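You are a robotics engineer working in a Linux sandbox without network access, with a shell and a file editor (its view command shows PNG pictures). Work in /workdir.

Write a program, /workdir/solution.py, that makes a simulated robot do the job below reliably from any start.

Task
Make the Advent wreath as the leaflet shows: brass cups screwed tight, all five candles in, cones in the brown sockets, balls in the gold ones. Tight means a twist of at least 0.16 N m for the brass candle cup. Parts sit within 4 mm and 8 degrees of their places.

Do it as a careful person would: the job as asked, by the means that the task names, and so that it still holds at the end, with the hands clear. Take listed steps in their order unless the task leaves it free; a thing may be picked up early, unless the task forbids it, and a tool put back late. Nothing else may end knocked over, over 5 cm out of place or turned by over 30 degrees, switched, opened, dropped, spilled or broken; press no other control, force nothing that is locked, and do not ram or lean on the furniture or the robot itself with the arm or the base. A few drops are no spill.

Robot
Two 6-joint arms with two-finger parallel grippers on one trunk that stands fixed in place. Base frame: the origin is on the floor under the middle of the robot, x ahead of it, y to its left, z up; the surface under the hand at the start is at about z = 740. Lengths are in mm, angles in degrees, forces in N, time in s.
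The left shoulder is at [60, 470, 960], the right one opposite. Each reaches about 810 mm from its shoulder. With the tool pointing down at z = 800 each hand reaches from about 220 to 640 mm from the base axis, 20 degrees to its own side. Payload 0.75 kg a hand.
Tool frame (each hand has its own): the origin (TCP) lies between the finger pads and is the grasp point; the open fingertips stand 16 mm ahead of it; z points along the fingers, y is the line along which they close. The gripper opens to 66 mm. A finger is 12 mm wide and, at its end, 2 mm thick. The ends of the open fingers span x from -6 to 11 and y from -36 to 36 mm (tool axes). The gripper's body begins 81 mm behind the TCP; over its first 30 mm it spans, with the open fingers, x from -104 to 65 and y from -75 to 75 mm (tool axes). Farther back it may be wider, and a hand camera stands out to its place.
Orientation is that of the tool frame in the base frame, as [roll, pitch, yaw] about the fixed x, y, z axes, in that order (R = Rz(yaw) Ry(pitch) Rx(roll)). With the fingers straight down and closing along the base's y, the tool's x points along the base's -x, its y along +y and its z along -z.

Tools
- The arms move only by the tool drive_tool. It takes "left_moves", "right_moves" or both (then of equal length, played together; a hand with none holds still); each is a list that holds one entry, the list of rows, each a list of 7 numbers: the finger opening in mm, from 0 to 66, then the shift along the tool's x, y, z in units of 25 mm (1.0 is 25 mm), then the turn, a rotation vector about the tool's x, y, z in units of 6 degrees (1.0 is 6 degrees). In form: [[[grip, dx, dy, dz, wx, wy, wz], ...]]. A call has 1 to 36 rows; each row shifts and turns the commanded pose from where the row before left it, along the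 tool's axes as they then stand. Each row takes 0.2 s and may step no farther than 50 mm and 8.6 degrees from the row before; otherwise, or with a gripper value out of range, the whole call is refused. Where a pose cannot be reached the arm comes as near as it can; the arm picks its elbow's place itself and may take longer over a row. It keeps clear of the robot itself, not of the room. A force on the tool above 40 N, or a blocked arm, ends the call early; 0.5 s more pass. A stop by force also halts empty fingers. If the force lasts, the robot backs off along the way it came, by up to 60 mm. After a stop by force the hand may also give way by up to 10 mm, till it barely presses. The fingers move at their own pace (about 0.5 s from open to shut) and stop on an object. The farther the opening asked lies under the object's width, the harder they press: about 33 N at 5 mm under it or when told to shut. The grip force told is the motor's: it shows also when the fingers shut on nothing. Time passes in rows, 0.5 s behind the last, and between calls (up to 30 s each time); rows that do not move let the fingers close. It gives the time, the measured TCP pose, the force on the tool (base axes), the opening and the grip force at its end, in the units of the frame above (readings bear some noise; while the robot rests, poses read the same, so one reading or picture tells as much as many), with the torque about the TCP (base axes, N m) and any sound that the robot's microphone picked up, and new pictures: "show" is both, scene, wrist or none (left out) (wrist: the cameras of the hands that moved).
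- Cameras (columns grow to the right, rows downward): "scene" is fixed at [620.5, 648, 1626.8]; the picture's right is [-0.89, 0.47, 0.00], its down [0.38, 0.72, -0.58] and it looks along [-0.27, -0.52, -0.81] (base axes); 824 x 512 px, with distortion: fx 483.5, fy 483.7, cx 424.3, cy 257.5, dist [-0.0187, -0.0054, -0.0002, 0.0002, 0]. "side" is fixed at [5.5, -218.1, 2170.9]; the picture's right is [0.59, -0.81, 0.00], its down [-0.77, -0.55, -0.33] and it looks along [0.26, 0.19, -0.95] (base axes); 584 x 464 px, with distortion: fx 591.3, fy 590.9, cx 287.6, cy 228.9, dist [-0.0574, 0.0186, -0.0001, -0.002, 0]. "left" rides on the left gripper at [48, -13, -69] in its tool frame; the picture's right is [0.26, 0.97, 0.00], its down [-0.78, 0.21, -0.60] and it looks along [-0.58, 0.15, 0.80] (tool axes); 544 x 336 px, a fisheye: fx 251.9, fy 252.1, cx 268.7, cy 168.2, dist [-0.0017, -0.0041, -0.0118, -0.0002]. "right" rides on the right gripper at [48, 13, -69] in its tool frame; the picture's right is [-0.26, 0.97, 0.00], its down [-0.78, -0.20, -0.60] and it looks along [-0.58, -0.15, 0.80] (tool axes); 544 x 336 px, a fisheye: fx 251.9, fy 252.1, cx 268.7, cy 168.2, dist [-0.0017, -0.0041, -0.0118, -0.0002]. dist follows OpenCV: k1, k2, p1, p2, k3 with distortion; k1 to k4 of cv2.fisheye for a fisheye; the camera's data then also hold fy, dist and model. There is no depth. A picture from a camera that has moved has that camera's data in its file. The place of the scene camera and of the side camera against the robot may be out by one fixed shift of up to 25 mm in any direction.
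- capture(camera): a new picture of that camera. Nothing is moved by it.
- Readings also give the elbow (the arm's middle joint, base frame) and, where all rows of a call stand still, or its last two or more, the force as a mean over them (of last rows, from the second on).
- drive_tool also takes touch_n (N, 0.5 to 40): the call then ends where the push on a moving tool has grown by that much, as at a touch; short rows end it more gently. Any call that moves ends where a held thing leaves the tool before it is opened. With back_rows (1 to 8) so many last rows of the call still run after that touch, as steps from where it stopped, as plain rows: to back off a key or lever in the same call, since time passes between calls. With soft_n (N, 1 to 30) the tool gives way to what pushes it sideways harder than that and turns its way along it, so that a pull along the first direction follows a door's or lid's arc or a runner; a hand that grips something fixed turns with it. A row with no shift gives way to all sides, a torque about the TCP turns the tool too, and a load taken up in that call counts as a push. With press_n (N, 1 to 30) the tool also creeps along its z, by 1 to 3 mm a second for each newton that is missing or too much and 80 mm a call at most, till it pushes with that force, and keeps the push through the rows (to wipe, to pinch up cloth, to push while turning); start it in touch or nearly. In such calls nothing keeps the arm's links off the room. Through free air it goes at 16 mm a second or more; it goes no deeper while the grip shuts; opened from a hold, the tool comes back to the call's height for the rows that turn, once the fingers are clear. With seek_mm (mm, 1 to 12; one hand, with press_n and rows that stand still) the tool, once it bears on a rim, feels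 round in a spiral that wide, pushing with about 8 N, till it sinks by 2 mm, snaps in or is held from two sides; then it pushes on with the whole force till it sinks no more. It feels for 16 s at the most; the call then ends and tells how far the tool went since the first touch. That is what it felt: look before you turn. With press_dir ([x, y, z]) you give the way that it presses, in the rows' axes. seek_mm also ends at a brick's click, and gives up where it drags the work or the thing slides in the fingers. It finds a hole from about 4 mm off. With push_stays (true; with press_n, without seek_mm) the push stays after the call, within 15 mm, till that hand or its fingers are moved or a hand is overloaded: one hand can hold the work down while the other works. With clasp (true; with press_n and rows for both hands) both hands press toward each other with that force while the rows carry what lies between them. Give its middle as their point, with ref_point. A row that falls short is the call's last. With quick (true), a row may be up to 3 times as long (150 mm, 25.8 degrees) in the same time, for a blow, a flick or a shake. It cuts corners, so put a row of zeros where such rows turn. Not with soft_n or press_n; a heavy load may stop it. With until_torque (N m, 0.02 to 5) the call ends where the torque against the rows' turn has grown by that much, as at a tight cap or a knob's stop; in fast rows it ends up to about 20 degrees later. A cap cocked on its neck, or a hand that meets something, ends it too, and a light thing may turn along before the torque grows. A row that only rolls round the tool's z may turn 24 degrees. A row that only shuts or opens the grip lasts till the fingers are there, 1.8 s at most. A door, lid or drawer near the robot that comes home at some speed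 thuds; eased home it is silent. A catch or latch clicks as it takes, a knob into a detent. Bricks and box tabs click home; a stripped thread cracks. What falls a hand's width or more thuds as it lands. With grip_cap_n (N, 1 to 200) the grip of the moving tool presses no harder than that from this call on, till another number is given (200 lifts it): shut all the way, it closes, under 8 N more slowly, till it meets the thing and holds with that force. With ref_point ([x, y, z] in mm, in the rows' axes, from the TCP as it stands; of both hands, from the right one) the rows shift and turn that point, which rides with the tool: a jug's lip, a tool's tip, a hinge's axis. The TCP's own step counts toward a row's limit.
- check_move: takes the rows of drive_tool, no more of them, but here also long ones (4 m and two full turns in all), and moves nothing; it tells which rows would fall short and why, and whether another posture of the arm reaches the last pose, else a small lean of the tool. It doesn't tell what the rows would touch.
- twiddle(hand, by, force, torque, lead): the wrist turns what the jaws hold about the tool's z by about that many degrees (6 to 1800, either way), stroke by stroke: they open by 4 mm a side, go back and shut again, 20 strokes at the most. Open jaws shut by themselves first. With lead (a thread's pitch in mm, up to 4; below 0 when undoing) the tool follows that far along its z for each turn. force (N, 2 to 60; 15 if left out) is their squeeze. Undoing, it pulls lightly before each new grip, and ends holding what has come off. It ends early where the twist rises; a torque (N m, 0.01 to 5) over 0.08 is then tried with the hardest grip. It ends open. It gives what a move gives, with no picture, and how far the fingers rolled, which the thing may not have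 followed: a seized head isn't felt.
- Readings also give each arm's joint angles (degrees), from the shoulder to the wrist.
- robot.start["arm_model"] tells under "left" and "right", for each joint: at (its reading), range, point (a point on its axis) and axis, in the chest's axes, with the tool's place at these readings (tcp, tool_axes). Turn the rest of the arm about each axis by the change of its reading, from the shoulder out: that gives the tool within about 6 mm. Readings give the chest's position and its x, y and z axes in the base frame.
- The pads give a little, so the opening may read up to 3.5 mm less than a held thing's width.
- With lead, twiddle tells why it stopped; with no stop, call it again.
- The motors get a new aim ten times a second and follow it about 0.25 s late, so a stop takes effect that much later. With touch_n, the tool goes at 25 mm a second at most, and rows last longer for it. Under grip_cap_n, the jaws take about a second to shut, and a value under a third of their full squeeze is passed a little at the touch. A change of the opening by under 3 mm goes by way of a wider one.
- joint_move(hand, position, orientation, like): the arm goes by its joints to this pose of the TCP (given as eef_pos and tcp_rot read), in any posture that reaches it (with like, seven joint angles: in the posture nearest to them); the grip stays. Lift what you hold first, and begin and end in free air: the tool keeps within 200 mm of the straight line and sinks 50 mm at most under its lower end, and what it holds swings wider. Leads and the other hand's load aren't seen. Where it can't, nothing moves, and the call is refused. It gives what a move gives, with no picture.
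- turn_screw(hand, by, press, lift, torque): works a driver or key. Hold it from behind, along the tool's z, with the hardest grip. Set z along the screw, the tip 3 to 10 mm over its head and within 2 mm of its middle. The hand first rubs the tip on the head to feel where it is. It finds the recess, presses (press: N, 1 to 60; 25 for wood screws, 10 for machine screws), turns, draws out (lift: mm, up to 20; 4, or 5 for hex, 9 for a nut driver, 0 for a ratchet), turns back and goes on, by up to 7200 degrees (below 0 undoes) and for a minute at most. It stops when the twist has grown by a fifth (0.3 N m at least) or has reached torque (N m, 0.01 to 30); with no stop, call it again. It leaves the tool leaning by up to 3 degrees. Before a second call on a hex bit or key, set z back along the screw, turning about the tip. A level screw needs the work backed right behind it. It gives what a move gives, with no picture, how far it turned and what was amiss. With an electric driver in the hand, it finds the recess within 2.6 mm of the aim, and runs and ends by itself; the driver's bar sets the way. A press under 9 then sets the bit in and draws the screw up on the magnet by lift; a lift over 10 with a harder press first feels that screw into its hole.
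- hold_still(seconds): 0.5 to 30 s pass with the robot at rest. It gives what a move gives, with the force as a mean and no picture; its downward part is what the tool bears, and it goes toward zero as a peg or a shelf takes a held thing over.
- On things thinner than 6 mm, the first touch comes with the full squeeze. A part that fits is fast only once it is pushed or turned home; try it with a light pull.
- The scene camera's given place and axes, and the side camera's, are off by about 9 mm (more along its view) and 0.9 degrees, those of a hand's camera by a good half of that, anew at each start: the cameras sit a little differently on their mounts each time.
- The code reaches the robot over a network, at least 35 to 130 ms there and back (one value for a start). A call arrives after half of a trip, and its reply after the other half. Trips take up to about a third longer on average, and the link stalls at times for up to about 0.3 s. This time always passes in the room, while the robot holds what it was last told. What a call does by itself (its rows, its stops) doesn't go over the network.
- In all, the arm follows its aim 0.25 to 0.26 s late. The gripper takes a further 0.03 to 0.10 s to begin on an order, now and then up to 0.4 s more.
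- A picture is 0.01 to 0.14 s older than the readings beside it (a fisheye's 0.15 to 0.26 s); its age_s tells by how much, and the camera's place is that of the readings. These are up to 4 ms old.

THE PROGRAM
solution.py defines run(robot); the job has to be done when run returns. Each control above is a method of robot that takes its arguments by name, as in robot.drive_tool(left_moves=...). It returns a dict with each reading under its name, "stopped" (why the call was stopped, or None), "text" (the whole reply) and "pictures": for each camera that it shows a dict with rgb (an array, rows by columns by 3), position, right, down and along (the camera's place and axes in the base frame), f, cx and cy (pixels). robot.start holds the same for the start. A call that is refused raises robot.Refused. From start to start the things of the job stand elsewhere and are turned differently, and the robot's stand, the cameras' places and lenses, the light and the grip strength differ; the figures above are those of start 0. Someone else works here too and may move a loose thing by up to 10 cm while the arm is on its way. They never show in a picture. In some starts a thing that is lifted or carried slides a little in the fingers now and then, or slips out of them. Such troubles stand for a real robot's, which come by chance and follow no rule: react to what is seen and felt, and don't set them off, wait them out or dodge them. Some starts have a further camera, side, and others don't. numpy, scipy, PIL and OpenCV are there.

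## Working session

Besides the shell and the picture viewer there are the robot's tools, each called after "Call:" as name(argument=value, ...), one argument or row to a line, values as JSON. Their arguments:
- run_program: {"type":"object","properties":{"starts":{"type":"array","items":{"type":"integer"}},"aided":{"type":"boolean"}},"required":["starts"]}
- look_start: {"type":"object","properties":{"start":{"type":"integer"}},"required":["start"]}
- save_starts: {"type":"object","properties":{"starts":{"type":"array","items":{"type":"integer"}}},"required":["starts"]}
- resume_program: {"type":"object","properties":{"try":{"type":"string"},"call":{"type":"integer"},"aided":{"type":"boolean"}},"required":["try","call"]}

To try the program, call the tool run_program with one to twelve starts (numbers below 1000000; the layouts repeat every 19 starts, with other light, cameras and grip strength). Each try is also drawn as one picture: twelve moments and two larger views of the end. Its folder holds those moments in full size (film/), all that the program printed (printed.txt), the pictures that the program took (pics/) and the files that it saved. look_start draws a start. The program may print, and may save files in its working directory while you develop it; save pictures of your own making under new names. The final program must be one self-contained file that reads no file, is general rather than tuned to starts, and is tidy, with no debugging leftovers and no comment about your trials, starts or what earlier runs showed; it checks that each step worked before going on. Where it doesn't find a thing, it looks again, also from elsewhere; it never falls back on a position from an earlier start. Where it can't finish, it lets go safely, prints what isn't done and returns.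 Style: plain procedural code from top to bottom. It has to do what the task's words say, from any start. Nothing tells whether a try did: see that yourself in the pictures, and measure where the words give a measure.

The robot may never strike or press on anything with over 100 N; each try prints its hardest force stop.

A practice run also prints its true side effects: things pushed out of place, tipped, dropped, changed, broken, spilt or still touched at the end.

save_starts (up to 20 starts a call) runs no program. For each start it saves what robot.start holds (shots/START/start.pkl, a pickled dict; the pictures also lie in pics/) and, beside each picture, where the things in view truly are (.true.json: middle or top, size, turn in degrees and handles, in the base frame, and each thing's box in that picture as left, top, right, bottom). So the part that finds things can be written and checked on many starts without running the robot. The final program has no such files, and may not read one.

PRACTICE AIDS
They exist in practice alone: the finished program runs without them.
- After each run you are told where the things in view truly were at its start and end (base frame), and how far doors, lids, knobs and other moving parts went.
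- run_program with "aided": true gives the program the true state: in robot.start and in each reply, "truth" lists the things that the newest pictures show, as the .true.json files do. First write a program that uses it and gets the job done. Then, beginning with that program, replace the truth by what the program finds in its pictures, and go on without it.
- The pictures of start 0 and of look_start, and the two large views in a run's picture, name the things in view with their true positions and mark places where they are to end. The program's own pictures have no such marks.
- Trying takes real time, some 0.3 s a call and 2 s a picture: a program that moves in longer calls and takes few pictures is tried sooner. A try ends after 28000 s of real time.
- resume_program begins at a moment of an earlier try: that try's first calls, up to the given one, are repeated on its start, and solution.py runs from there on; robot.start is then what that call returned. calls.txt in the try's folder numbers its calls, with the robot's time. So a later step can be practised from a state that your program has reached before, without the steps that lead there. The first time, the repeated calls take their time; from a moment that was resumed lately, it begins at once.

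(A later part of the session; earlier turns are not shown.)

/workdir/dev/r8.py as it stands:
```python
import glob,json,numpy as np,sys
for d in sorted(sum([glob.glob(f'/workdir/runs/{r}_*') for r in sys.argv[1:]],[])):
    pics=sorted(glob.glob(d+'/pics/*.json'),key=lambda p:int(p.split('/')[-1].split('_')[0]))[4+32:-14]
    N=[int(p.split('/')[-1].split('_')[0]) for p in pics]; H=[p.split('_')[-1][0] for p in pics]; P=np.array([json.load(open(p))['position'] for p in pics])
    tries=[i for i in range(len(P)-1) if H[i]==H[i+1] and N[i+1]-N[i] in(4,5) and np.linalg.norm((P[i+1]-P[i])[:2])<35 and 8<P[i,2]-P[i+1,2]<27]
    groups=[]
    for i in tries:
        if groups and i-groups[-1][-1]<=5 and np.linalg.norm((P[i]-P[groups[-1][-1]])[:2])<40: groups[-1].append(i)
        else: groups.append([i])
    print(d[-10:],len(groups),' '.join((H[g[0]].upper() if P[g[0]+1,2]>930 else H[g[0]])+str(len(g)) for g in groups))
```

```bash
cd /workdir; sed -n 1,620p solution.py
```

```text
"""Assemble the Advent wreath in the leaflet's order: cups, pillar, cones, balls, red candles.

Lengths are in mm. Each arm first calibrates itself and its camera against the ring;
after that every grasp and insertion is aimed by fitting outlines in the wrist pictures.
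"""
import cv2
import numpy as np
from scipy.optimize import least_squares
from scipy.spatial.distance import cdist
from scipy.spatial.transform import Rotation

# ---------------------------------------------------------------- geometry

TABLE = 740.0
# The robot's platform, and the half width and the top of each arm's foot on it.
PLATFORM_EDGE, PLATFORM_TOP = 181.0, 835.0
FOOT_SIZE, FOOT_TOP = 76.0, 985.0
UP = np.array([0.0, 0.0, 1.0])
SIDE = {"left": 1.0, "right": -1.0}
OTHER = {"left": "right", "right": "left"}
UPPER_ARM, ELBOW_STEP, FOREARM, HAND_LENGTH = 300.0, 59.55, 300.0, 199.8
JOINT_LOW = np.radians([-170, -100, 24, -170, -100, -170])
JOINT_HIGH = np.radians([170, 67, 172, 170, 122, 170])
OPEN = 66.0

ARM = {}      # per hand: readings, command, calibration, what it holds
WORLD = {}    # the robot and all that is known about the table


class Trouble(Exception):
    """A step did not work; the caller may look again and retry."""


def unit(v):
    return v / (np.linalg.norm(v, axis=-1, keepdims=True) + 1e-12)


def rot_y(a):
    c, s = np.cos(a), np.sin(a)
    return np.array([[c, 0, s], [0, 1, 0], [-s, 0, c]])


def rot_z(a):
    c, s = np.cos(a), np.sin(a)
    return np.array([[c, -s, 0], [s, c, 0], [0, 0, 1]])


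def from_vector(v):
    return cv2.Rodrigues(np.asarray(v, float))[0]


def to_vector(R):
    return Rotation.from_matrix(R).as_rotvec()


def pointing(yaw, pitch=0.0):
    """Tool axes: fingers down, leaning forward by pitch toward the direction yaw (degrees)."""
    return rot_z(np.radians(yaw)) @ rot_y(np.radians(180.0 - pitch))


def shoulder(hand):
    return np.array([60.0, 470.0 * SIDE[hand], 960.0])


def bearing(hand, point):
    d = np.asarray(point, float)[:2] - shoulder(hand)[:2]
    return np.degrees(np.arctan2(d[1], d[0]))


def chain(hand, q):
    """Tool place and axes, and each joint's place and axis."""
    R1 = rot_z(q[0])
    R2 = R1 @ rot_y(q[1])
    R3 = R2 @ rot_y(q[2])
    R4 = R3 @ rot_z(q[3])
    R5 = R4 @ rot_y(q[4])
    R6 = R5 @ rot_z(q[5])
    base = shoulder(hand)
    elbow = base + R2 @ [ELBOW_STEP, 0, UPPER_ARM]
    wrist = elbow + FOREARM * R3[:, 2]
    places = np.array([base, base, elbow, wrist, wrist, wrist])
    axes = np.array([UP, R2[:, 1], R3[:, 1], R4[:, 2], R5[:, 1], R6[:, 2]])
    return wrist + HAND_LENGTH * R6[:, 2], R6, places, axes


def forward(hand, q):
    return chain(hand, q)[:2]


def jacobian(hand, q, point=None):
    p, _, places, axes = chain(hand, q)
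    return np.vstack([np.cross(axes, (p if point is None else point) - places).T, axes.T])


def inverse(hand, p, R):
    """Joint angles for a tool pose (elbow up, wrist bent down), or None if out of reach."""
    w = p - HAND_LENGTH * R[:, 2] - shoulder(hand)
    reach = np.hypot(w[0], w[1])
    link, step = np.hypot(ELBOW_STEP, UPPER_ARM), np.arctan2(ELBOW_STEP, UPPER_ARM)
    cosine = (w @ w - link ** 2 - FOREARM ** 2) / (2 * link * FOREARM)
    if abs(cosine) > 1:
        return None
    bend = np.arccos(cosine)
    waist = np.arctan2(w[1], w[0])
    lean = np.arctan2(reach, w[2]) - np.arctan2(FOREARM * np.sin(bend), link + FOREARM * np.cos(bend)) - step
    M = (rot_z(waist) @ rot_y(lean + bend + step)).T @ R
    return np.array([waist, lean, bend + step, np.arctan2(M[1, 2], M[0, 2]),
                     np.arccos(np.clip(M[2, 2], -1, 1)), np.arctan2(M[2, 1], -M[2, 0])])


def joints_for(hand, p, R):
    """The motor angles that truly put the tool at this pose, or None if the arm cannot."""
    q = inverse(hand, np.asarray(p, float), R)
    if q is None:
        return None
    q = q - ARM[hand]["offset"]
    return q if np.all(q > JOINT_LOW) and np.all(q < JOINT_HIGH) else None


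# ---------------------------------------------------------------- motion

# Friction: a moving joint comes to rest this far behind its aim.
LAG = np.radians([0.32, 0.66, 0.48, 0.10, 0.12, 0.25])


def read_pose(reply, hand):
    return (np.array(reply[hand + "_eef_pos"], float),
            Rotation.from_euler("xyz", reply[hand + "_tcp_rot"], degrees=True).as_matrix())


def note(reply):
    """Take over a reply's readings; the finely read tool pose sharpens the joint angles."""
    for hand, arm in ARM.items():
        if hand + "_eef_pos" not in reply:
            continue
        s = -SIDE[hand]
        q = np.radians(np.array(reply[hand + "_joint angles"], float)[[0, 1, 3, 4, 5, 6]]) * [s, 1, 1, s, 1, s]
        p, R = read_pose(reply, hand)
        p0, R0 = forward(hand, q)
        weight = np.array([10.0] * 3 + [1200.0] * 3)
        J = jacobian(hand, q) * weight[:, None]
        error = np.r_[p - p0, to_vector(R @ R0.T)] * weight
        arm["q"] = q + np.linalg.solve(J.T @ J + 600.0 ** 2 * np.eye(6), J.T @ error)
        arm["p"], arm["R"] = forward(hand, arm["q"] + arm["offset"])
        arm["readings"] = list(reply[hand + "_joint angles"])
        arm["width"] = reply[hand + "_grip_width"]
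        arm["squeeze"] = reply[hand + "_gripper_force"]
        arm["wrench"] = np.r_[reply[hand + "_ft_force"], reply[hand + "_wrist_torque"]]
    return reply


def droop(hand, q):
    """How far each joint settles beyond its command: the arm's weight, and a part learned on the way."""
    elbow, wrist = (chain(hand, q)[2][2:4] - shoulder(hand)) @ radial(q[0])
    return np.radians([0, (wrist + 0.6 * elbow) / 485, (wrist - elbow) / 540, 0, 0.07, 0]) + ARM[hand]["bias"]


def play(hand, rows, options):
    try:
        return note(WORLD["robot"].drive_tool(**{hand + "_moves": [rows]}, **options))
    except WORLD["robot"].Refused as refusal:
        ARM[hand].update(command=ARM[hand]["q"].copy(), adrift=True)
        raise Trouble("a move was refused: %s" % refusal)


def drive(hand, aims, grip=None, rest=0, **options):
    """Play a list of joint aims as rows of the drive tool; returns why it stopped early, or None."""
    arm = ARM[hand]
    if grip is not None:
        arm["grip"] = float(np.clip(grip, 0, OPEN))
    p0, R0 = forward(hand, arm["command"])
    rows = []
    for q in aims:
        arm["command"] = q - droop(hand, q)
        p1, R1 = forward(hand, arm["command"])
        turn = to_vector(R0.T @ R1)
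        n = int(max(np.linalg.norm(p1 - p0) / 45, np.degrees(np.linalg.norm(turn)) / 8)) + 1
        for k in range(n):
            shift = (R0 @ from_vector(turn * k / n)).T @ (p1 - p0) / n
            rows.append([arm["grip"], *(shift / 25).tolist(), *(np.degrees(turn) / n / 6).tolist()])
        p0, R0 = p1, R1
    rows += [[arm["grip"], 0, 0, 0, 0, 0, 0]] * rest
    for first in range(0, len(rows), 36):
        reply = play(hand, rows[first:first + 36], options)
        if reply["stopped"] or "out of reach" in reply["text"]:
            arm.update(command=arm["q"].copy(), adrift=True)
            if arm["held"] and "left the tool" in reply["text"]:
                arm["held"] = None
                raise Trouble("a part slipped out of the %s hand" % hand)
            return reply["stopped"] or "out of reach"
    return None


def anchor(hand):
    """In free air, give the arm an absolute command where it is, so that later rows start from a known one."""
    arm = ARM[hand]
    command = arm["q"] - droop(hand, arm["q"])
    p, R = forward(hand, command)
    try:
        note(WORLD["robot"].joint_move(hand=hand, position=p.tolist(), like=arm["readings"],
                                       orientation=Rotation.from_matrix(R).as_euler("xyz", degrees=True).tolist()))
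        arm.update(command=command, adrift=False)
    except WORLD["robot"].Refused:
        pass


def follow(hand, path, grip=None, **options):
    """Move the joints through these angles, leading each by its friction lag."""
    arm = ARM[hand]
    aims, lead, last, run = [], np.zeros(6), arm["q"], np.zeros(6)
    for q in path:
        moving = np.abs(q - last) > np.radians(0.06)
        run = np.where(moving, run * (run * (q - last) > 0) + q - last, run)
        lead, last = np.sign(run) * LAG, np.where(moving, q, last)
        aims.append(q + lead)
    stopped = drive(hand, aims, grip, **options)
    if path and not stopped:
        arm["bias"] += 0.2 * np.clip(arm["q"] - path[-1], -0.01, 0.01) * (np.abs(run) > np.radians(1.5)) * (not arm["adrift"])
    return stopped


def reachable(hand, p, R):
    q = joints_for(hand, p, R)
    if q is None:
        raise Trouble("the %s hand cannot reach %s" % (hand, np.round(p)))
    return q


def here(hand):
    return ARM[hand]["p"].copy(), ARM[hand]["R"].copy()


def move(hand, p, R, step=30.0):
    """Take the tool along a straight line to a pose."""
    p0, R0 = here(hand)
    turn = to_vector(R0.T @ R)
    n = int(max(np.linalg.norm(p - p0) / step, np.degrees(np.linalg.norm(turn)) / 6)) + 1
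    return follow(hand, [reachable(hand, p0 + (p - p0) * s, R0 @ from_vector(turn * s)) for s in np.arange(1, n + 1) / n])


def tip_at(hand, tip):
    return ARM[hand]["p"] + ARM[hand]["R"] @ tip


def nudge(hand, tip, target, height=1.0, step=6.0, push=0.0):
    """A slow, short move of a point of the tool, the shoulder pushing so many mm further down.
    Waist and elbow stick and slip, so they are left at rest."""
    arm = ARM[hand]
    start = tip_at(hand, tip)
    free = [1, 3, 4] if abs(target[2] - start[2]) > height else [3, 4]
    n = int(np.linalg.norm(target - start) / step) + 1
    q, aims = arm["q"].copy(), []
    for k in range(1, n + 1):
        for _ in range(2):
            p, R = forward(hand, q + arm["offset"])
            J = jacobian(hand, q + arm["offset"], p + R @ tip)[:len(free), free]
            miss = start + (target - start) * k / n - p - R @ tip
            q[free] += np.linalg.solve(J.T @ J + 100 * np.eye(len(free)), J.T @ miss[:len(free)])
        aims.append(q + np.sign(q - arm["q"]) * LAG)
    aims[-1][1] += push / np.linalg.norm((start - shoulder(hand))[:2])
    return drive(hand, aims)


def settle(hand, tip, target, across=1.0, height=1.5, tries=4):
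    """Nudge until that point of the tool has arrived."""
    for _ in range(tries):
        miss = target - tip_at(hand, tip)
        if np.hypot(miss[0], miss[1]) < across and abs(miss[2]) < height:
            return
        if np.hypot(miss[0], miss[1]) > 4.5:
            move(hand, ARM[hand]["p"] + miss, ARM[hand]["R"], step=10)
        else:
            nudge(hand, tip, target, height)


def set_grip(hand, width):
    return drive(hand, [], width, rest=1)


def roll(hand, degrees, per_row, **options):
    """Turn the wrist alone, clockwise as the hand sees it; returns why it stopped early, or None."""
    arm = ARM[hand]
    n = int(abs(degrees) / per_row) + 1
    reply = play(hand, [[arm["grip"], 0, 0, 0, 0, 0, degrees / n / 6]] * n, options)
    arm["command"] = arm["command"] + np.radians([0, 0, 0, 0, 0, degrees])
    if reply["stopped"]:
        arm.update(command=arm["q"].copy(), adrift=True)
    return reply["stopped"]


def between(hand, q0, q1):
    """Joint angles evenly from one posture to another, in steps of about one drive row."""
    (p0, _), (p1, _) = forward(hand, q0), forward(hand, q1)
    n = int(max(np.linalg.norm(p1 - p0) / 36, np.degrees(np.abs(q1 - q0).max()) / 6)) + 1
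    return [q0 + (q1 - q0) * k / n for k in range(1, n + 1)]


def swing(hand, p, R):
    """Go straight in joint space to a pose; only for use above everything on the table."""
    goal = joints_for(hand, p, R)
    if goal is None or follow(hand, between(hand, ARM[hand]["q"], goal)):
        raise Trouble("the %s hand did not get to %s" % (hand, np.round(p)))


def parking(hand):
    return np.array([250.0, 400 * SIDE[hand], 1030]), pointing(-20 * SIDE[hand])


# ---------------------------------------------------------------- pictures

# Corners of one finger: tool x, distance outward from its pad, tool z.
FINGER = np.array([(9, 0, 17.5), (-0.5, 0, 17), (9, 2, 17), (-0.5, 2, 17), (-15, 0, -45), (22, 0, -45),
                   (20, 16, -28), (-12, 16, -28), (22, 40, -45), (-20, 40, -45), (-22, 0, -80), (25, 0, -80),
                   (25, 42, -80), (-22, 42, -80)], float)


def project(view, points):
    """Fisheye pixel positions of points in the base frame."""
    Q = (np.asarray(points, float) - view["c"]) @ view["R"]
    r = np.hypot(Q[..., 0], Q[..., 1]) + 1e-9
    angle = np.arctan2(r, Q[..., 2])
    a2, d = np.minimum(angle, 1.35) ** 2, view["dist"]
    s = angle * (1 + a2 * (d[0] + a2 * (d[1] + a2 * (d[2] + a2 * d[3])))) / r
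    return np.stack([view["cx"] + view["f"] * Q[..., 0] * s, view["cy"] + view["fy"] * Q[..., 1] * s], -1)


def sample(image, uv, border=cv2.BORDER_CONSTANT):
    uv = np.asarray(uv, np.float32)
    return cv2.remap(image, uv[..., 0], uv[..., 1], cv2.INTER_LINEAR, borderMode=border)


def ramp(x, low, high):
    return np.clip((x - low) / (high - low), 0, 1)


def table_colour(rgb):
    """The wood's colour in this camera, as a reference for white balance and brightness."""
    x = rgb[::3, ::3].reshape(-1, 3).astype(float) + 1
    warm, yellow = np.log(x[:, 0] / x[:, 1]), np.log(x[:, 1] / x[:, 2])
    wood = (x[:, 1] > 60) & (warm > -0.03) & (warm < 0.4) & (yellow > 0.13) & (yellow < 0.6)
    return np.median(x[wood], 0) if wood.sum() > 100 else np.array([170.0, 148.0, 115.0])


def colour_maps(rgb, wood):
    """How much each pixel looks like each material, from 0 to 1."""
    x = cv2.GaussianBlur(rgb.astype(np.float32), (0, 0), 0.7) / np.float32(wood) + 0.05
    warm, yellow, light = np.log(x[..., 0] / x[..., 1]), np.log(x[..., 1] / x[..., 2]), x.mean(2)
    gold = ramp(yellow, 0.1, 0.45) * ramp(warm, -0.2, -0.05) * ramp(warm, 0.7, 0.45)
    green = ramp(warm, -0.12, -0.3)
    return {"gold": gold,
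            "shiny": np.maximum(gold, ramp(light, 0.5, 0.9) * ramp(warm, -0.3, -0.15)),
            "brown": ramp(warm, -0.12, 0.18),
            "green": green * ramp(light, 0.9, 0.6),
            "stem": np.maximum(ramp(light, 0.5, 0.25) * ramp(warm, 0.0, -0.12), green),
            "cone": ramp(warm - 0.3 * (light - 0.35), 0.03, 0.14) * ramp(yellow, 0.55, 0.35) * ramp(warm, 0.7, 0.5),
            "red": ramp(warm, 0.45, 0.8),
            "rose": ramp(warm - 0.6 * yellow, 0.04, 0.22),
            "timber": ramp(warm, 0.06, 0.13) * ramp(warm, 0.6, 0.45) * ramp(yellow, 0.45, 0.3) * ramp(light, 0.45, 0.6),
            "wax": ramp(warm + yellow, 0.08, -0.2) * ramp(light, 0.3, 0.5) * ramp(warm, -0.3, -0.2),
            "card": ramp(yellow, -0.05, -0.13) * ramp(light, 0.35, 0.55)}


def paint(view, mask, points, value, grow=0):
    """Fill the picture of the convex hull of these points."""
    pairs = points[:, None] + (points[None] - points[:, None]) * np.linspace(0, 0.5, 5)[:, None, None, None]
    uv = project(view, pairs.reshape(-1, 3) if len(points) < 20 else points)
    hull = cv2.convexHull(np.clip(uv, -2000, 2000).round().astype(np.int32))
    cv2.fillConvexPoly(mask, hull, float(value))
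    if grow:
        cv2.polylines(mask, [hull], True, float(value), 2 * grow)


def place_camera(view):
    """Set the camera's true pose, and what the fingers hide, from the arm's calibration."""
    arm = ARM[view["hand"]]
    view["tool"] = p, R = forward(view["hand"], view["q"] + arm["offset"])
    view["c"], view["R"] = p + R @ arm["camera"][0], R @ arm["camera"][1]
    rows, columns = view["image"].shape[:2]
    free = np.zeros((rows, columns), np.uint8)
    cv2.circle(free, (columns // 2, rows // 2), columns // 2 - 12, 1, -1)
    free[:3] = free[-3:] = 0
    for side in (1, -1):
        corners = FINGER * [1, side, 1] + [0, side * view["width"] / 2, 0]
        for part in (corners[:8], corners[4:]):
            paint(view, free, p + part @ R.T, 0, grow=2)
    view["free"] = free
    return view


def make_view(hand, picture, q, width):
    view = {key: picture[key] for key in ("f", "fy", "cx", "cy", "dist")}
    view.update(hand=hand, q=q.copy(), width=width, image=picture["rgb"].astype(np.float32),
                maps=colour_maps(picture["rgb"], ARM[hand]["wood"]))
    return place_camera(view)


def look(hand):
    """A picture from the resting hand."""
    arm = ARM[hand]
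    drive(hand, [arm["q"]], rest=1)
    picture = WORLD["robot"].capture(camera=hand)["pictures"][hand]
    arm["view"] = make_view(hand, picture, arm["q"], arm["width"])
    return arm["view"]


# ---------------------------------------------------------------- outline fitting

def radial(a):
    return np.stack([np.cos(a), np.sin(a), 0 * a], -1)


def oriented(points, tangents, normals, eye):
    """For edge points, the outward directions square to both the edge and the line of sight."""
    outward = unit(np.cross(points - eye, tangents))
    return points, outward * np.sign((outward * normals).sum(1))[:, None]


def silhouette(profile, eye, step):
    """Outline of a body of revolution; its profile lists (radius, height) from the bottom up."""
    profile = np.array(profile, float)
    away, toward = np.hypot(eye[0], eye[1]) + 1e-6, np.arctan2(eye[1], eye[0])
    d = np.diff(profile, axis=0)
    length = np.hypot(d[:, 0], d[:, 1])
    out, up = d[:, 1] / length, -d[:, 0] / length
    points, tangents, normals = [], [], []
    for i in range(len(d)):
        if abs(out[i]) > 1e-6:
            n = max(1, round(length[i] / step))
            r, z = (profile[i] + np.outer((np.arange(n) + 0.5) / n, d[i])).T
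            cosine = (r - up[i] / out[i] * (eye[2] - z)) / away
            seen = np.abs(cosine) < 1
            for side in (1, -1):
                e = radial(toward + side * np.arccos(cosine[seen]))
                points.append(e * r[seen, None] + np.outer(z[seen], UP))
                tangents.append(e * d[i, 0] + d[i, 1] * UP)
                normals.append(e * out[i] + up[i] * UP)
        if i and d[i - 1, 0] * d[i, 1] > d[i - 1, 1] * d[i, 0]:
            r, z = profile[i]
            n = max(8, int(2 * np.pi * r / step))
            a = (np.arange(n) + 0.5) * 2 * np.pi / n
            facing = [out[k] * (away * np.cos(a) - r) + up[k] * (eye[2] - z) for k in (i - 1, i)]
            e = radial(a[facing[0] * facing[1] < 0] + toward)
            points.append(e * r + z * UP)
            tangents.append(np.cross(UP, e))
            normals.append(e * (out[i] + out[i - 1]) + (up[i] + up[i - 1]) * UP)
    P, M = oriented(np.concatenate(points), np.concatenate(tangents), np.concatenate(normals), eye)
    outer = ~pierces(profile, eye, P + 0.3 * M)
    return P[outer], M[outer]


def pierces(profile, eye, points):
    """Whether the sight lines through these points meet the body of revolution."""
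    profile = np.array(profile, float)
    slices = np.concatenate([profile[:-1] + np.diff(profile, axis=0) * s for s in (0, 0.25, 0.5, 0.75)])
    ray = points - eye
    reach = (slices[:, 1] - eye[2]) / np.where(np.abs(ray[:, 2:]) < 1e-6, 1e-6, ray[:, 2:])
    return ((np.hypot(eye[0] + reach * ray[:, :1], eye[1] + reach * ray[:, 1:2]) < slices[:, 0]) & (reach > 0)).any(1)


def circle(radius, z, eye, step):
    n = max(8, int(2 * np.pi * radius / step))
    e = radial(np.arange(n) * 2 * np.pi / n)
    return oriented(e * radius + z * UP, np.cross(UP, e), e, eye)


def tube(radius, bottom, top):
    return [(0, bottom), (radius, bottom), (radius, top), (0, top)]


def find_edges(view, material, uv, normal, span):
    """Along each normal: where the material ends (pixels from uv), and how clearly; "any" takes any contrast."""
    t = np.arange(-span - 3, span + 3.01, 0.5)
    grid = uv[:, None] + normal[:, None] * t[:, None]
    colour = sample(view["image"], grid, cv2.BORDER_REPLICATE)
    values = np.log(colour + 12) if material == "any" else \
        sample(view["maps"][material], grid, cv2.BORDER_REPLICATE)[..., None]
    total = np.pad(np.cumsum(values, 1), ((0, 0), (1, 0), (0, 0)))
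    i = np.arange(6, len(t) - 6)
    drop = (total[:, i] - total[:, i - 5] - total[:, i + 6] + total[:, i + 1]) / 5
    drop = np.linalg.norm(drop, axis=2) / (np.linalg.norm(drop, axis=2) + 0.15) if material == "any" else drop[..., 0]
    rows = np.arange(len(uv))
    best = np.argmax(drop * (1 - 0.3 * (t[i] / span) ** 2), 1)
    window = colour[rows[:, None], best[:, None] + np.arange(13)]
    contrast = window[:, -3:].mean(1) - window[:, :3].mean(1)
    slope = np.maximum(0, (np.diff(window, axis=1) * contrast[:, None]).sum(2)) ** 2 + 1e-6
    return t[best + 6] + (slope * (np.arange(12) - 5.5) / 2).sum(1) / slope.sum(1), drop[rows, best]


def match_edges(view, edges, p, R, span):
    """Per visible edge point: its miss in pixels, its weight and the miss's rate with the pose."""
    parts = [e for e in edges((view["c"] - p) @ R) if len(e[0])]
    P = p + np.concatenate([e[0] for e in parts]) @ R.T
    M = np.concatenate([e[1] for e in parts]) @ R.T
    material = np.concatenate([[e[2]] * len(e[0]) for e in parts])
    label = np.concatenate([[e[3]] * len(e[0]) for e in parts])
    uv = project(view, P)
    seen = sample(view["free"], uv[None])[0] > 0
    if view["c"][0] < PLATFORM_EDGE:
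        x, _, z = view["c"]
        seen &= (P[:, 0] - x) * (z - PLATFORM_TOP) > (z - P[:, 2]) * (PLATFORM_EDGE - x)
    if "depth" in view:
        seen &= sample(view["depth"], uv[None].round())[0] > np.linalg.norm(P - view["c"], axis=1)
    P, M, material, label, uv = P[seen], M[seen], material[seen], label[seen], uv[seen]
    along = unit(project(view, P + 0.1 * unit(np.cross(M, P - view["c"]))) - uv)
    rate = (project(view, P + 0.1 * M) - uv) / 0.1
    rate -= along * (rate * along).sum(1)[:, None]
    miss, clear = np.zeros(len(P)), np.zeros(len(P))
    for name in set(material):
        m = material == name
        miss[m], clear[m] = find_edges(view, name, uv[m], unit(rate[m]), span)
    J = np.hstack([M, np.cross(P - p, M)]) * np.linalg.norm(rate, axis=1)[:, None]
    return miss, ramp(clear, 0.15, 0.45), J, label, uv


def doubt(place, turn):
    """Information matrix of a pose known to so many mm and degrees, per axis."""
    return np.diag(1 / np.r_[np.ones(3) * place, np.radians(np.ones(3) * turn)] ** 2)


def fit(views, edges, p, R, prior, spans=(10, 6, 4, 3), slack=1.0, centre=None):
    """Move a body until its edges lie on those in the pictures; slack is the model's roughness in pixels."""
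    p0, R0 = (p, R) if centre is None else centre
    for span in spans:
        miss, weight, J, label, uv = [np.concatenate(x) for x in zip(*[match_edges(v, edges, p, R, span) for v in views])]
        x, x0 = np.zeros(6), np.r_[p - p0, to_vector(R @ R0.T)]
        for k in range(5):
            scale = max(0.6 * slack, span / (2 + k))
            w = weight / (1 + ((miss - J @ x) / scale) ** 2) ** 2 / scale ** 2 / 4
            information = J.T @ (J * w[:, None])
            x = np.linalg.solve(information + prior, J.T @ (w * miss) - prior @ x0)
        p, R = p + x[:3], from_vector(x[3:]) @ R
    good = (np.abs(miss - J @ x) < 1.3 * slack) & (weight > 0.3)
    return {"p": p, "R": R, "good": good, "count": int(good.sum()), "share": good.sum() / (len(good) + 1),
            "label": label, "uv": uv, "information": information,
            "spread": np.sqrt(np.diag(np.linalg.inv(information + prior)))}


# ---------------------------------------------------------------- the ring

# Twelve places round the ring, 30 degrees apart: brown socket, gold socket, stud, and so on.
RING_RADIUS, SOCKET_TOP, WASHER_TOP = 122.0, 38.0, 21.5
PLACES = RING_RADIUS * radial(np.radians(30.0 * np.arange(12) - 15))
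CENTRE = 12
# Half the width of the ring's band, with its fir and without.
FIR_BAND, BARE_BAND = 36.0, 27.0
SOCKET, DISH = tube(7.4, 19.7, SOCKET_TOP), tube(30.8, 7.4, 22.4)


def spot(place, height):
    """The point at this height above the table over a place of the ring."""
    p, R = WORLD["ring"]
    return np.r_[p[:2], TABLE + height] + (0 if place == CENTRE else R @ PLACES[place])


def mounted(kind):
    """The parts of this kind on the ring, by place."""
    return {t["place"]: t for t in WORLD["things"] if t["kind"] == kind and t["place"] is not None}


def set_ring(p, R):
    """Take a new pose of the ring; what is on it goes along."""
    WORLD["ring"] = np.r_[p[:2], TABLE], level(R)
    for thing in WORLD["things"]:
        if thing["place"] is not None:
            thing["p"] = spot(thing["place"], SEAT[thing["kind"]])


def ring_edges(eye):
    """The edges of the ring and its cups, in its frame (origin on the table)."""
    cups, edges = mounted("cup"), []
    for k, place in enumerate(PLACES):
        local = eye - place
        step = np.linalg.norm(local - 30 * UP) / 84
        if k % 3 < 2:
            P, M = silhouette(SOCKET, local, step)
            edges.append((P + place, M, "shiny" if k % 3 else "brown", k))
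        elif k in cups:
            P, M = silhouette(SHAPE["cup"], local - SEAT["cup"] * UP, 1.4 * step)
            edges.append((P + place + SEAT["cup"] * UP, M, "gold", k))
        else:
            P, M = circle(11.0, WASHER_TOP, local, step)
            edges.append((P + place, M, "shiny", k))
    step = np.linalg.norm(eye) / 50
    edges.append((*silhouette(DISH, eye, step), "gold", CENTRE))
    for k in range(4):
        along, across = rot_z(k * np.pi / 2).T[:2]
        for out in (across, -across):
            top = eye @ out < 11.8
            P = np.outer(np.arange(38, 76, step), along) + 11.8 * out + 6.9 * top * UP
            P, M = oriented(P, along, out + (UP if top else -UP), eye)
            keep = ~pierces(DISH, eye, P)
            edges.append((P[keep], M[keep], "green", CENTRE + 1))
    return edges


def top_view(view, material, xs, ys, z):
    """A material's map laid out on a level plane, and where the picture shows that plane."""
    X, Y = np.meshgrid(xs, ys, indexing="ij")
    uv = project(view, np.stack([X, Y, np.full_like(X, z)], -1))
    seen = sample(view["free"], uv).astype(np.float32)
    return sample(view["maps"][material], uv) * seen, seen


def search_ring(view):
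    """Find the ring anywhere on the table in one picture from above; None if it is not there."""
    xs, ys = np.arange(100.0, 750, 3), np.arange(-450.0, 400, 3)
    green = top_view(view, "green", xs, ys, TABLE + 20)[0]
    r = np.hypot(*np.meshgrid(np.arange(-60, 61) * 3.0, np.arange(-60, 61) * 3.0))
    band, beside = (r > 95) & (r < 150), ((r > 40) & (r < 80)) | ((r > 165) & (r < 180))
    score = cv2.filter2D(green, -1, np.float32(band / band.sum() - beside / beside.sum()), borderType=cv2.BORDER_CONSTANT)
    i, j = np.unravel_index(np.argmax(score), score.shape)
    if score[i, j] < 0.15:
        return None
    maps = [cv2.GaussianBlur(top_view(view, m, xs, ys, TABLE + z)[0], (0, 0), 1.5)
            for m, z in (("brown", 32), ("gold", 30), ("gold", 22))]
    maps[0] = maps[0] - 2 * maps[1]
    guesses = []
    for yaw in to_vector(WORLD["ring"][1])[2] + np.radians(np.arange(-45, 45, 2.5)):
        spots = PLACES @ rot_z(yaw).T / 3
        di, dj = np.meshgrid(np.arange(-6, 7), np.arange(-6, 7), indexing="ij")
```

```bash
cd /workdir; sed -n 735,905p solution.py; cd dev; python3 r8.py 032 033 038; ls ../runs | sed 's/_.*//' | sort -u | tail -12 | tr '\n' ' '
```

```text
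# ---------------------------------------------------------------- the parts

# A part is a dict: kind, p (the middle of its foot), axis (foot to top), place (on the ring, or None), home.
PICKS = ("cone", "ball")
BELONGS = {"cup": (2, 5, 8, 11), "pillar": (CENTRE,), "cone": (0, 3, 6, 9), "ball": (1, 4, 7, 10),
           "candle": (2, 5, 8, 11)}
COLOUR = {"cup": "gold", "pillar": "wax", "cone": "cone", "ball": "gold", "candle": "red"}
SHAPE = {"cup": [(0, 0), (20, 0), (20, 12), (14, 12), (14, 36), (0, 36)],
         "pillar": [(0, 0), (25, 0), (25, 95), (19.5, 100), (0, 100)],
         "cone": [(0, 24), (9, 25), (14.5, 31), (16, 39), (14.5, 49), (11, 57), (6.5, 64), (3, 69), (0, 69)],
         "ball": [(19 * np.sin(a), 48 - 19 * np.cos(a)) for a in np.radians(np.arange(0, 181, 15))],
         "candle": [(0, 0), (10.5, 0), (10.5, 20), (7.2, 142), (5, 150), (0, 150)]}
STEM = tube(2.75, 0, 26)
# Each part as a few balls along its axis: height and radius.
BLOBS = {"cup": [(8, 18), (26, 14)], "pillar": [(25, 24), (60, 24), (94, 20)], "cone": [(38, 15), (55, 11)],
         "ball": [(48, 19)], "candle": [(50, 9), (80, 8), (110, 8), (140, 7)]}
MIDDLE = {"cup": 20.0, "pillar": 75.0, "cone": 42.0, "ball": 48.0, "candle": 90.0}
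# The angles from upright at which a part can rest.
TILTS = {"cup": (0, 104, 180), "pillar": (0, 90), "cone": (0, 86, 111), "ball": (0, 70, 97), "candle": (0, 91)}
# Heights above the table of a part's foot: where it meets its place, and where it ends.
MOUTH = {"cup": 30.5, "pillar": 22.4, "cone": 38.0, "ball": 38.0, "candle": 58.0}
SEAT = {"cup": 22.0, "pillar": 10.0, "cone": 20.0, "ball": 20.0, "candle": 35.0}
THREAD = 3.0
# The wooden holders: length, width and height.
BOXES = {"block": (256.0, 130.0, 25.0), "rack": (224.0, 62.0, 32.0)}
HOLE_FLOOR = 5.5
LEAFLET_WIDTH, LEAFLET_LEAN, LEAFLET_HEIGHT = 424.0, np.radians(18), 285.0


def new_part(kind, p, axis=UP, place=None):
    return {"kind": kind, "p": p, "axis": axis, "place": place, "home": False}


def forget(thing):
    WORLD["things"] = [t for t in WORLD["things"] if t is not thing]


def loose(kind):
    return [t for t in WORLD["things"] if t["kind"] == kind and t["place"] is None]


def usable(kind):
    """The places that can take a part of this kind."""
    return [k for k in BELONGS[kind] if kind != "candle" or k not in unfinished("cup")]


def unfinished(kind):
    parts = mounted(kind)
    return [k for k in BELONGS[kind] if k not in parts or not parts[k]["home"]]


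def standing(thing):
    return thing["axis"][2] > 0.95


def middle_of(thing):
    return thing["p"] + MIDDLE[thing["kind"]] * thing["axis"]


def astray(things):
    """Those of these parts that lie on or inside the ring."""
    return [t for t in things if np.linalg.norm((middle_of(t) - WORLD["ring"][0])[:2]) < RING_RADIUS + 40]


def tilt_of(thing):
    return np.degrees(np.arccos(np.clip(thing["axis"][2], -1, 1)))


def tilted(heading, tilt):
    return rot_z(np.radians(heading)) @ rot_y(np.radians(tilt)) @ UP


def resting(kind, point, heading, tilt):
    """A part that rests on level ground with its middle over this point."""
    axis = tilted(heading, tilt)
    lift = (SLICES[kind] @ [np.hypot(*axis[:2]), -axis[2]]).max()
    return new_part(kind, point + lift * UP - MIDDLE[kind] * axis * [1, 1, 0], axis)


def axes_along(axis):
    side = unit(np.cross(UP, axis) + [0, 1e-6, 0])
    return np.array([np.cross(side, axis), side, axis]).T


def slices(kind):
    """A part's radius and height at close steps, with its stem or wick."""
    profile = np.array(SHAPE[kind][1:-1][::3 if kind == "ball" else 1], float)
    if kind in PICKS:
        profile = np.vstack([STEM[1], (STEM[1][0], 23), profile, (4, SHAPE[kind][-1][1])])
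    elif kind != "cup":
        profile = np.vstack([profile, (2, profile[-1, 1] + 8)])
    steps = [np.linspace(a, b, int((b[1] - a[1]) / 20) + 1, endpoint=False) for a, b in zip(profile, profile[1:])]
    return np.vstack(steps + [profile[-1]])


SLICES = {kind: slices(kind) for kind in SHAPE}


def held_part(hand, tool=None):
    """What the hand holds, as a part in the base frame."""
    held, (p, R) = ARM[hand]["held"], tool or here(hand)
    return new_part(held["kind"], p + R @ held["p"], R @ held["axis"])


def pieces(thing):
    """A part as convex pieces, each a set of points."""
    rim = radial(np.arange(10) * np.pi / 5)
    hoops = [thing["p"] + (r * rim + z * UP) @ axes_along(thing["axis"]).T for r, z in SLICES[thing["kind"]]]
    return [np.vstack(pair) for pair in zip(hoops, hoops[1:])]


def with_depth(view, ignore=None, hold=True):
    """The picture together with a map of how far one sees before some known part is in the way."""
    things = [t for t in WORLD["things"] if t is not ignore]
    if hold and ARM[view["hand"]]["held"]:
        things.append(held_part(view["hand"], view["tool"]))
    depth = np.full(view["free"].shape, 1e4, np.float32)
    blocks = [(np.linalg.norm(points - view["c"], axis=1).max() + 8, points) for t in things for points in pieces(t)
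              if ((points - view["c"]) @ view["R"][:, 2]).min() > 0]
    for distance, points in sorted(blocks, key=lambda block: -block[0]):
        paint(view, depth, points, distance, grow=2)
    return dict(view, depth=depth)


def part_edges(kind, above, material):
    """The edges of a part from some height up, in a frame that lies at its middle."""
    def edges(eye):
        step = np.linalg.norm(eye) / 90
        eye = eye + MIDDLE[kind] * UP
        P, M = silhouette(SHAPE[kind], eye, step)
        found = [(P, M, material, 0)]
        if kind == "pillar":
            top = P[:, 2] > 94
            rim, outward = circle(*SHAPE[kind][2], eye, step)
            near = ((eye - rim) * rim)[:, :2].sum(1) > 0
            found = [(P[top], M[top], material, 0), (P[~top], M[~top], "any", 0), (rim[near], outward[near], "any", 0)]
        if kind in PICKS:
            P, M = silhouette(STEM, eye, step / 2)
            keep = (P[:, 2] < 21) & ~pierces(SHAPE[kind], eye, P + 3 * UP)
            end = P[:, 2] < 0.1
            found += [(P[keep & ~end], M[keep & ~end], "stem", 1), (P[keep & end], M[keep & end], "stem", 2)]
        return [(P[P[:, 2] > above] - MIDDLE[kind] * UP, M[P[:, 2] > above], *rest) for P, M, *rest in found]
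    return edges


def fit_part(views, thing, prior, off_by, above=-1.0, material=None):
    """Fit a part's outline; the result's p and axis are those of a part."""
    kind, middle = thing["kind"], middle_of(thing)
    scale = max(v["f"] / np.linalg.norm(v["c"] - middle) for v in views)
    spans = np.clip(np.round(off_by * scale * np.array([1.3, 0.8, 0.45, 0.25, 0.15])), 3, 40)
    found = fit(views, part_edges(kind, above, material or COLOUR[kind]), middle, axes_along(thing["axis"]), prior, spans,
                slack=max(1.0, scale * (1.2 if kind == "cone" else 0.35)))
    found["axis"] = found["R"][:, 2]
    found["p"] = found["p"] - MIDDLE[kind] * found["axis"]
    return found


def fit_resting(views, thing, off_by, close=False):
    """Fit a part that rests about where it is thought to be; close to it, the arm's error in height shows."""
    kind, above = thing["kind"], -1.0
    if thing["place"] is not None:
        prior, above = doubt([off_by, off_by, 2.0], 3.0), MOUTH[kind] - SEAT[kind] - 10 * (kind == "cup")
    elif not standing(thing):
        prior = doubt([off_by, off_by, 3.0], [3.0, 3.0, 10.0])
    else:
        prior = doubt([off_by, off_by, 3.0 if close else 1.0], 0.7)
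        above = 30.0 if kind == "candle" else 24.0 if in_block(thing) else -1.0
    return fit_part(views, thing, prior, off_by, above, "any" if close and kind == "pillar" else None)

2_start400 19 r1 r1 r1 r1 r1 l1 l1 l1 l1 r1 l1 l1 l1 l2 R1 L1 R1 R1 R1
2_start401 21 r3 r1 r1 r1 r1 l1 r1 l1 r1 l1 l1 l1 r1 l1 l1 l1 R1 L1 R1 R1 R1
2_start402 20 r1 r1 r2 r1 r1 l1 r1 l1 r1 l1 l1 r1 l1 l1 l1 R1 R1 R1 R1 r1
2_start403 20 r1 r1 r1 r1 r1 r1 l1 r1 l1 l1 l1 r1 l1 l1 l1 R1 L1 R1 R1 R1
2_start404 18 r1 r1 r1 r1 r1 r1 l1 r1 l1 l1 r1 l4 l1 l1 R1 R1 R1 R1
2_start405 20 r1 r1 r1 r1 r1 r1 l4 l1 l1 l1 l1 r1 l1 l1 l1 R1 L1 R1 R1 R1
2_start406 17 r2 r3 r1 r1 l1 r1 l1 l1 l1 l1 l1 l1 R1 L1 R1 R1 R1
2_start407 18 r2 r1 r1 r1 r1 r1 l1 r1 l1 l1 l1 r2 l1 l1 l1 R1 R1 R1
2_start408 20 r1 r2 r1 r2 r1 l1 r1 l1 l1 l1 l1 r1 l1 l1 l1 R1 L1 R1 R1 R1
2_start409 18 r1 r1 r2 r1 r1 l1 l1 l1 l1 r1 l1 l1 l1 R1 L1 R1 R1 R1
2_start410 18 r3 r1 r1 r1 r1 r2 l1 r1 l1 l4 r1 l1 l2 l1 R1 R1 R1 R1
2_start411 21 r2 r1 r2 r1 r1 r1 l1 r1 l1 r1 l1 l1 r1 l1 l4 l1 R1 L1 R1 R1 R1
tart250420 20 r2 r1 r1 r1 r14 r1 l1 l1 l1 l1 l1 l1 l4 l1 l1 R1 L1 R1 R1 R1
3_start412 16 r2 r1 r1 r1 r1 l1 r2 l1 l1 r1 l1 l1 l1 R1 R1 R1
3_start413 19 r1 r1 r1 r1 r1 r1 l1 r1 l1 l1 l1 r1 l1 l1 l1 R1 R1 R1 R1
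3_start414 19 r1 r1 r1 r1 r1 r1 r1 l1 l1 l1 r1 l1 l1 l1 R1 L1 R1 R1 R1
3_start415 18 r1 r3 r1 r2 r1 r1 l1 r1 l1 l1 r2 l1 l1 R1 L1 R1 R1 R1
3_start416 20 r1 r1 r1 r3 r1 l1 r1 l1 r1 l1 l1 l1 r1 l1 l1 R1 L1 R1 R1 R1
3_start417 19 r1 r1 r1 r1 r1 l1 r1 l1 l1 l1 r1 l1 l1 l1 R1 L1 R1 R1 R1
3_start418 18 r1 r2 r1 r1 r1 l1 l1 l1 l1 l1 r3 l1 l1 l1 R1 L1 R1 R1
_start5003 18 r1 r1 r1 r1 r1 r1 l1 l1 l1 l1 l1 l1 l1 l1 R1 L1 R1 R1
start61234 18 r1 r2 r2 r1 r1 r1 l1 r1 l1 l1 r1 l1 l1 l1 R1 L1 R1 R1
tart777001 16 r1 r1 r1 r1 r1 r1 l1 l1 l1 r1 l1 l1 l1 R1 R1 R1
tart999331 20 r1 r1 r1 r1 r1 l1 r1 l1 l1 l1 l1 l1 l1 l1 R4 L1 L1 R10 R4 R1
8_start420 24 r1 r1 r1 r5 r1 r1 l1 r1 l1 r7 l1 r5 r1 l1 l1 r1 l1 l1 l1 R1 L1 R1 R1 R1
8_start421 24 r1 r1 r2 r1 r1 l1 r1 l1 r1 l1 l1 r1 l1 l1 l1 R1 L1 R1 R1 R1 r1 r1 r1 r1
8_start422 20 r1 r2 r1 r2 r1 r1 l1 r1 l1 l1 l1 r1 l1 l1 l1 R1 L1 R1 R1 R1
8_start423 18 r1 r2 r6 r1 r1 r1 r1 l1 r1 l1 l1 l1 l1 l1 R1 R1 R1 R1
8_start424 18 r1 r1 r1 r1 r1 l1 l1 l1 l1 l1 r1 l1 l1 l1 R1 L1 R1 R1
8_start425 21 r3 r1 r1 r3 r1 l1 r1 l1 l1 l1 l1 r1 l1 l1 l1 l1 R1 L1 R1 R1 R1
8_start426 18 r1 r1 r1 r1 r1 r1 l1 r1 l1 l1 l1 r1 l1 l1 l1 R1 R1 R1
8_start427 20 r1 r1 r1 r3 r1 l1 r1 l2 l1 l2 l2 l1 l1 l1 l1 R1 L1 R1 R1 R1
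8_start428 18 r1 r2 r2 r1 r1 l1 l1 l1 l1 r1 l1 l1 l1 R1 L1 R1 R1 R1
8_start429 18 r2 r1 r1 r1 r1 r1 l1 r1 l1 l1 r1 l1 l1 l1 R1 R1 R1 R1
8_start430 23 r1 r1 r1 r1 r2 r1 l1 r1 l1 r1 l1 l1 r1 l1 l1 l1 R1 r1 L2 L1 R1 R1 R1
8_start431 18 r1 r1 r1 r1 r1 r1 l1 r1 l1 l1 r1 l1 l1 l1 R1 R1 R1 R1
023 024 025 026 027 028 029 030 031 032 033 038 
```

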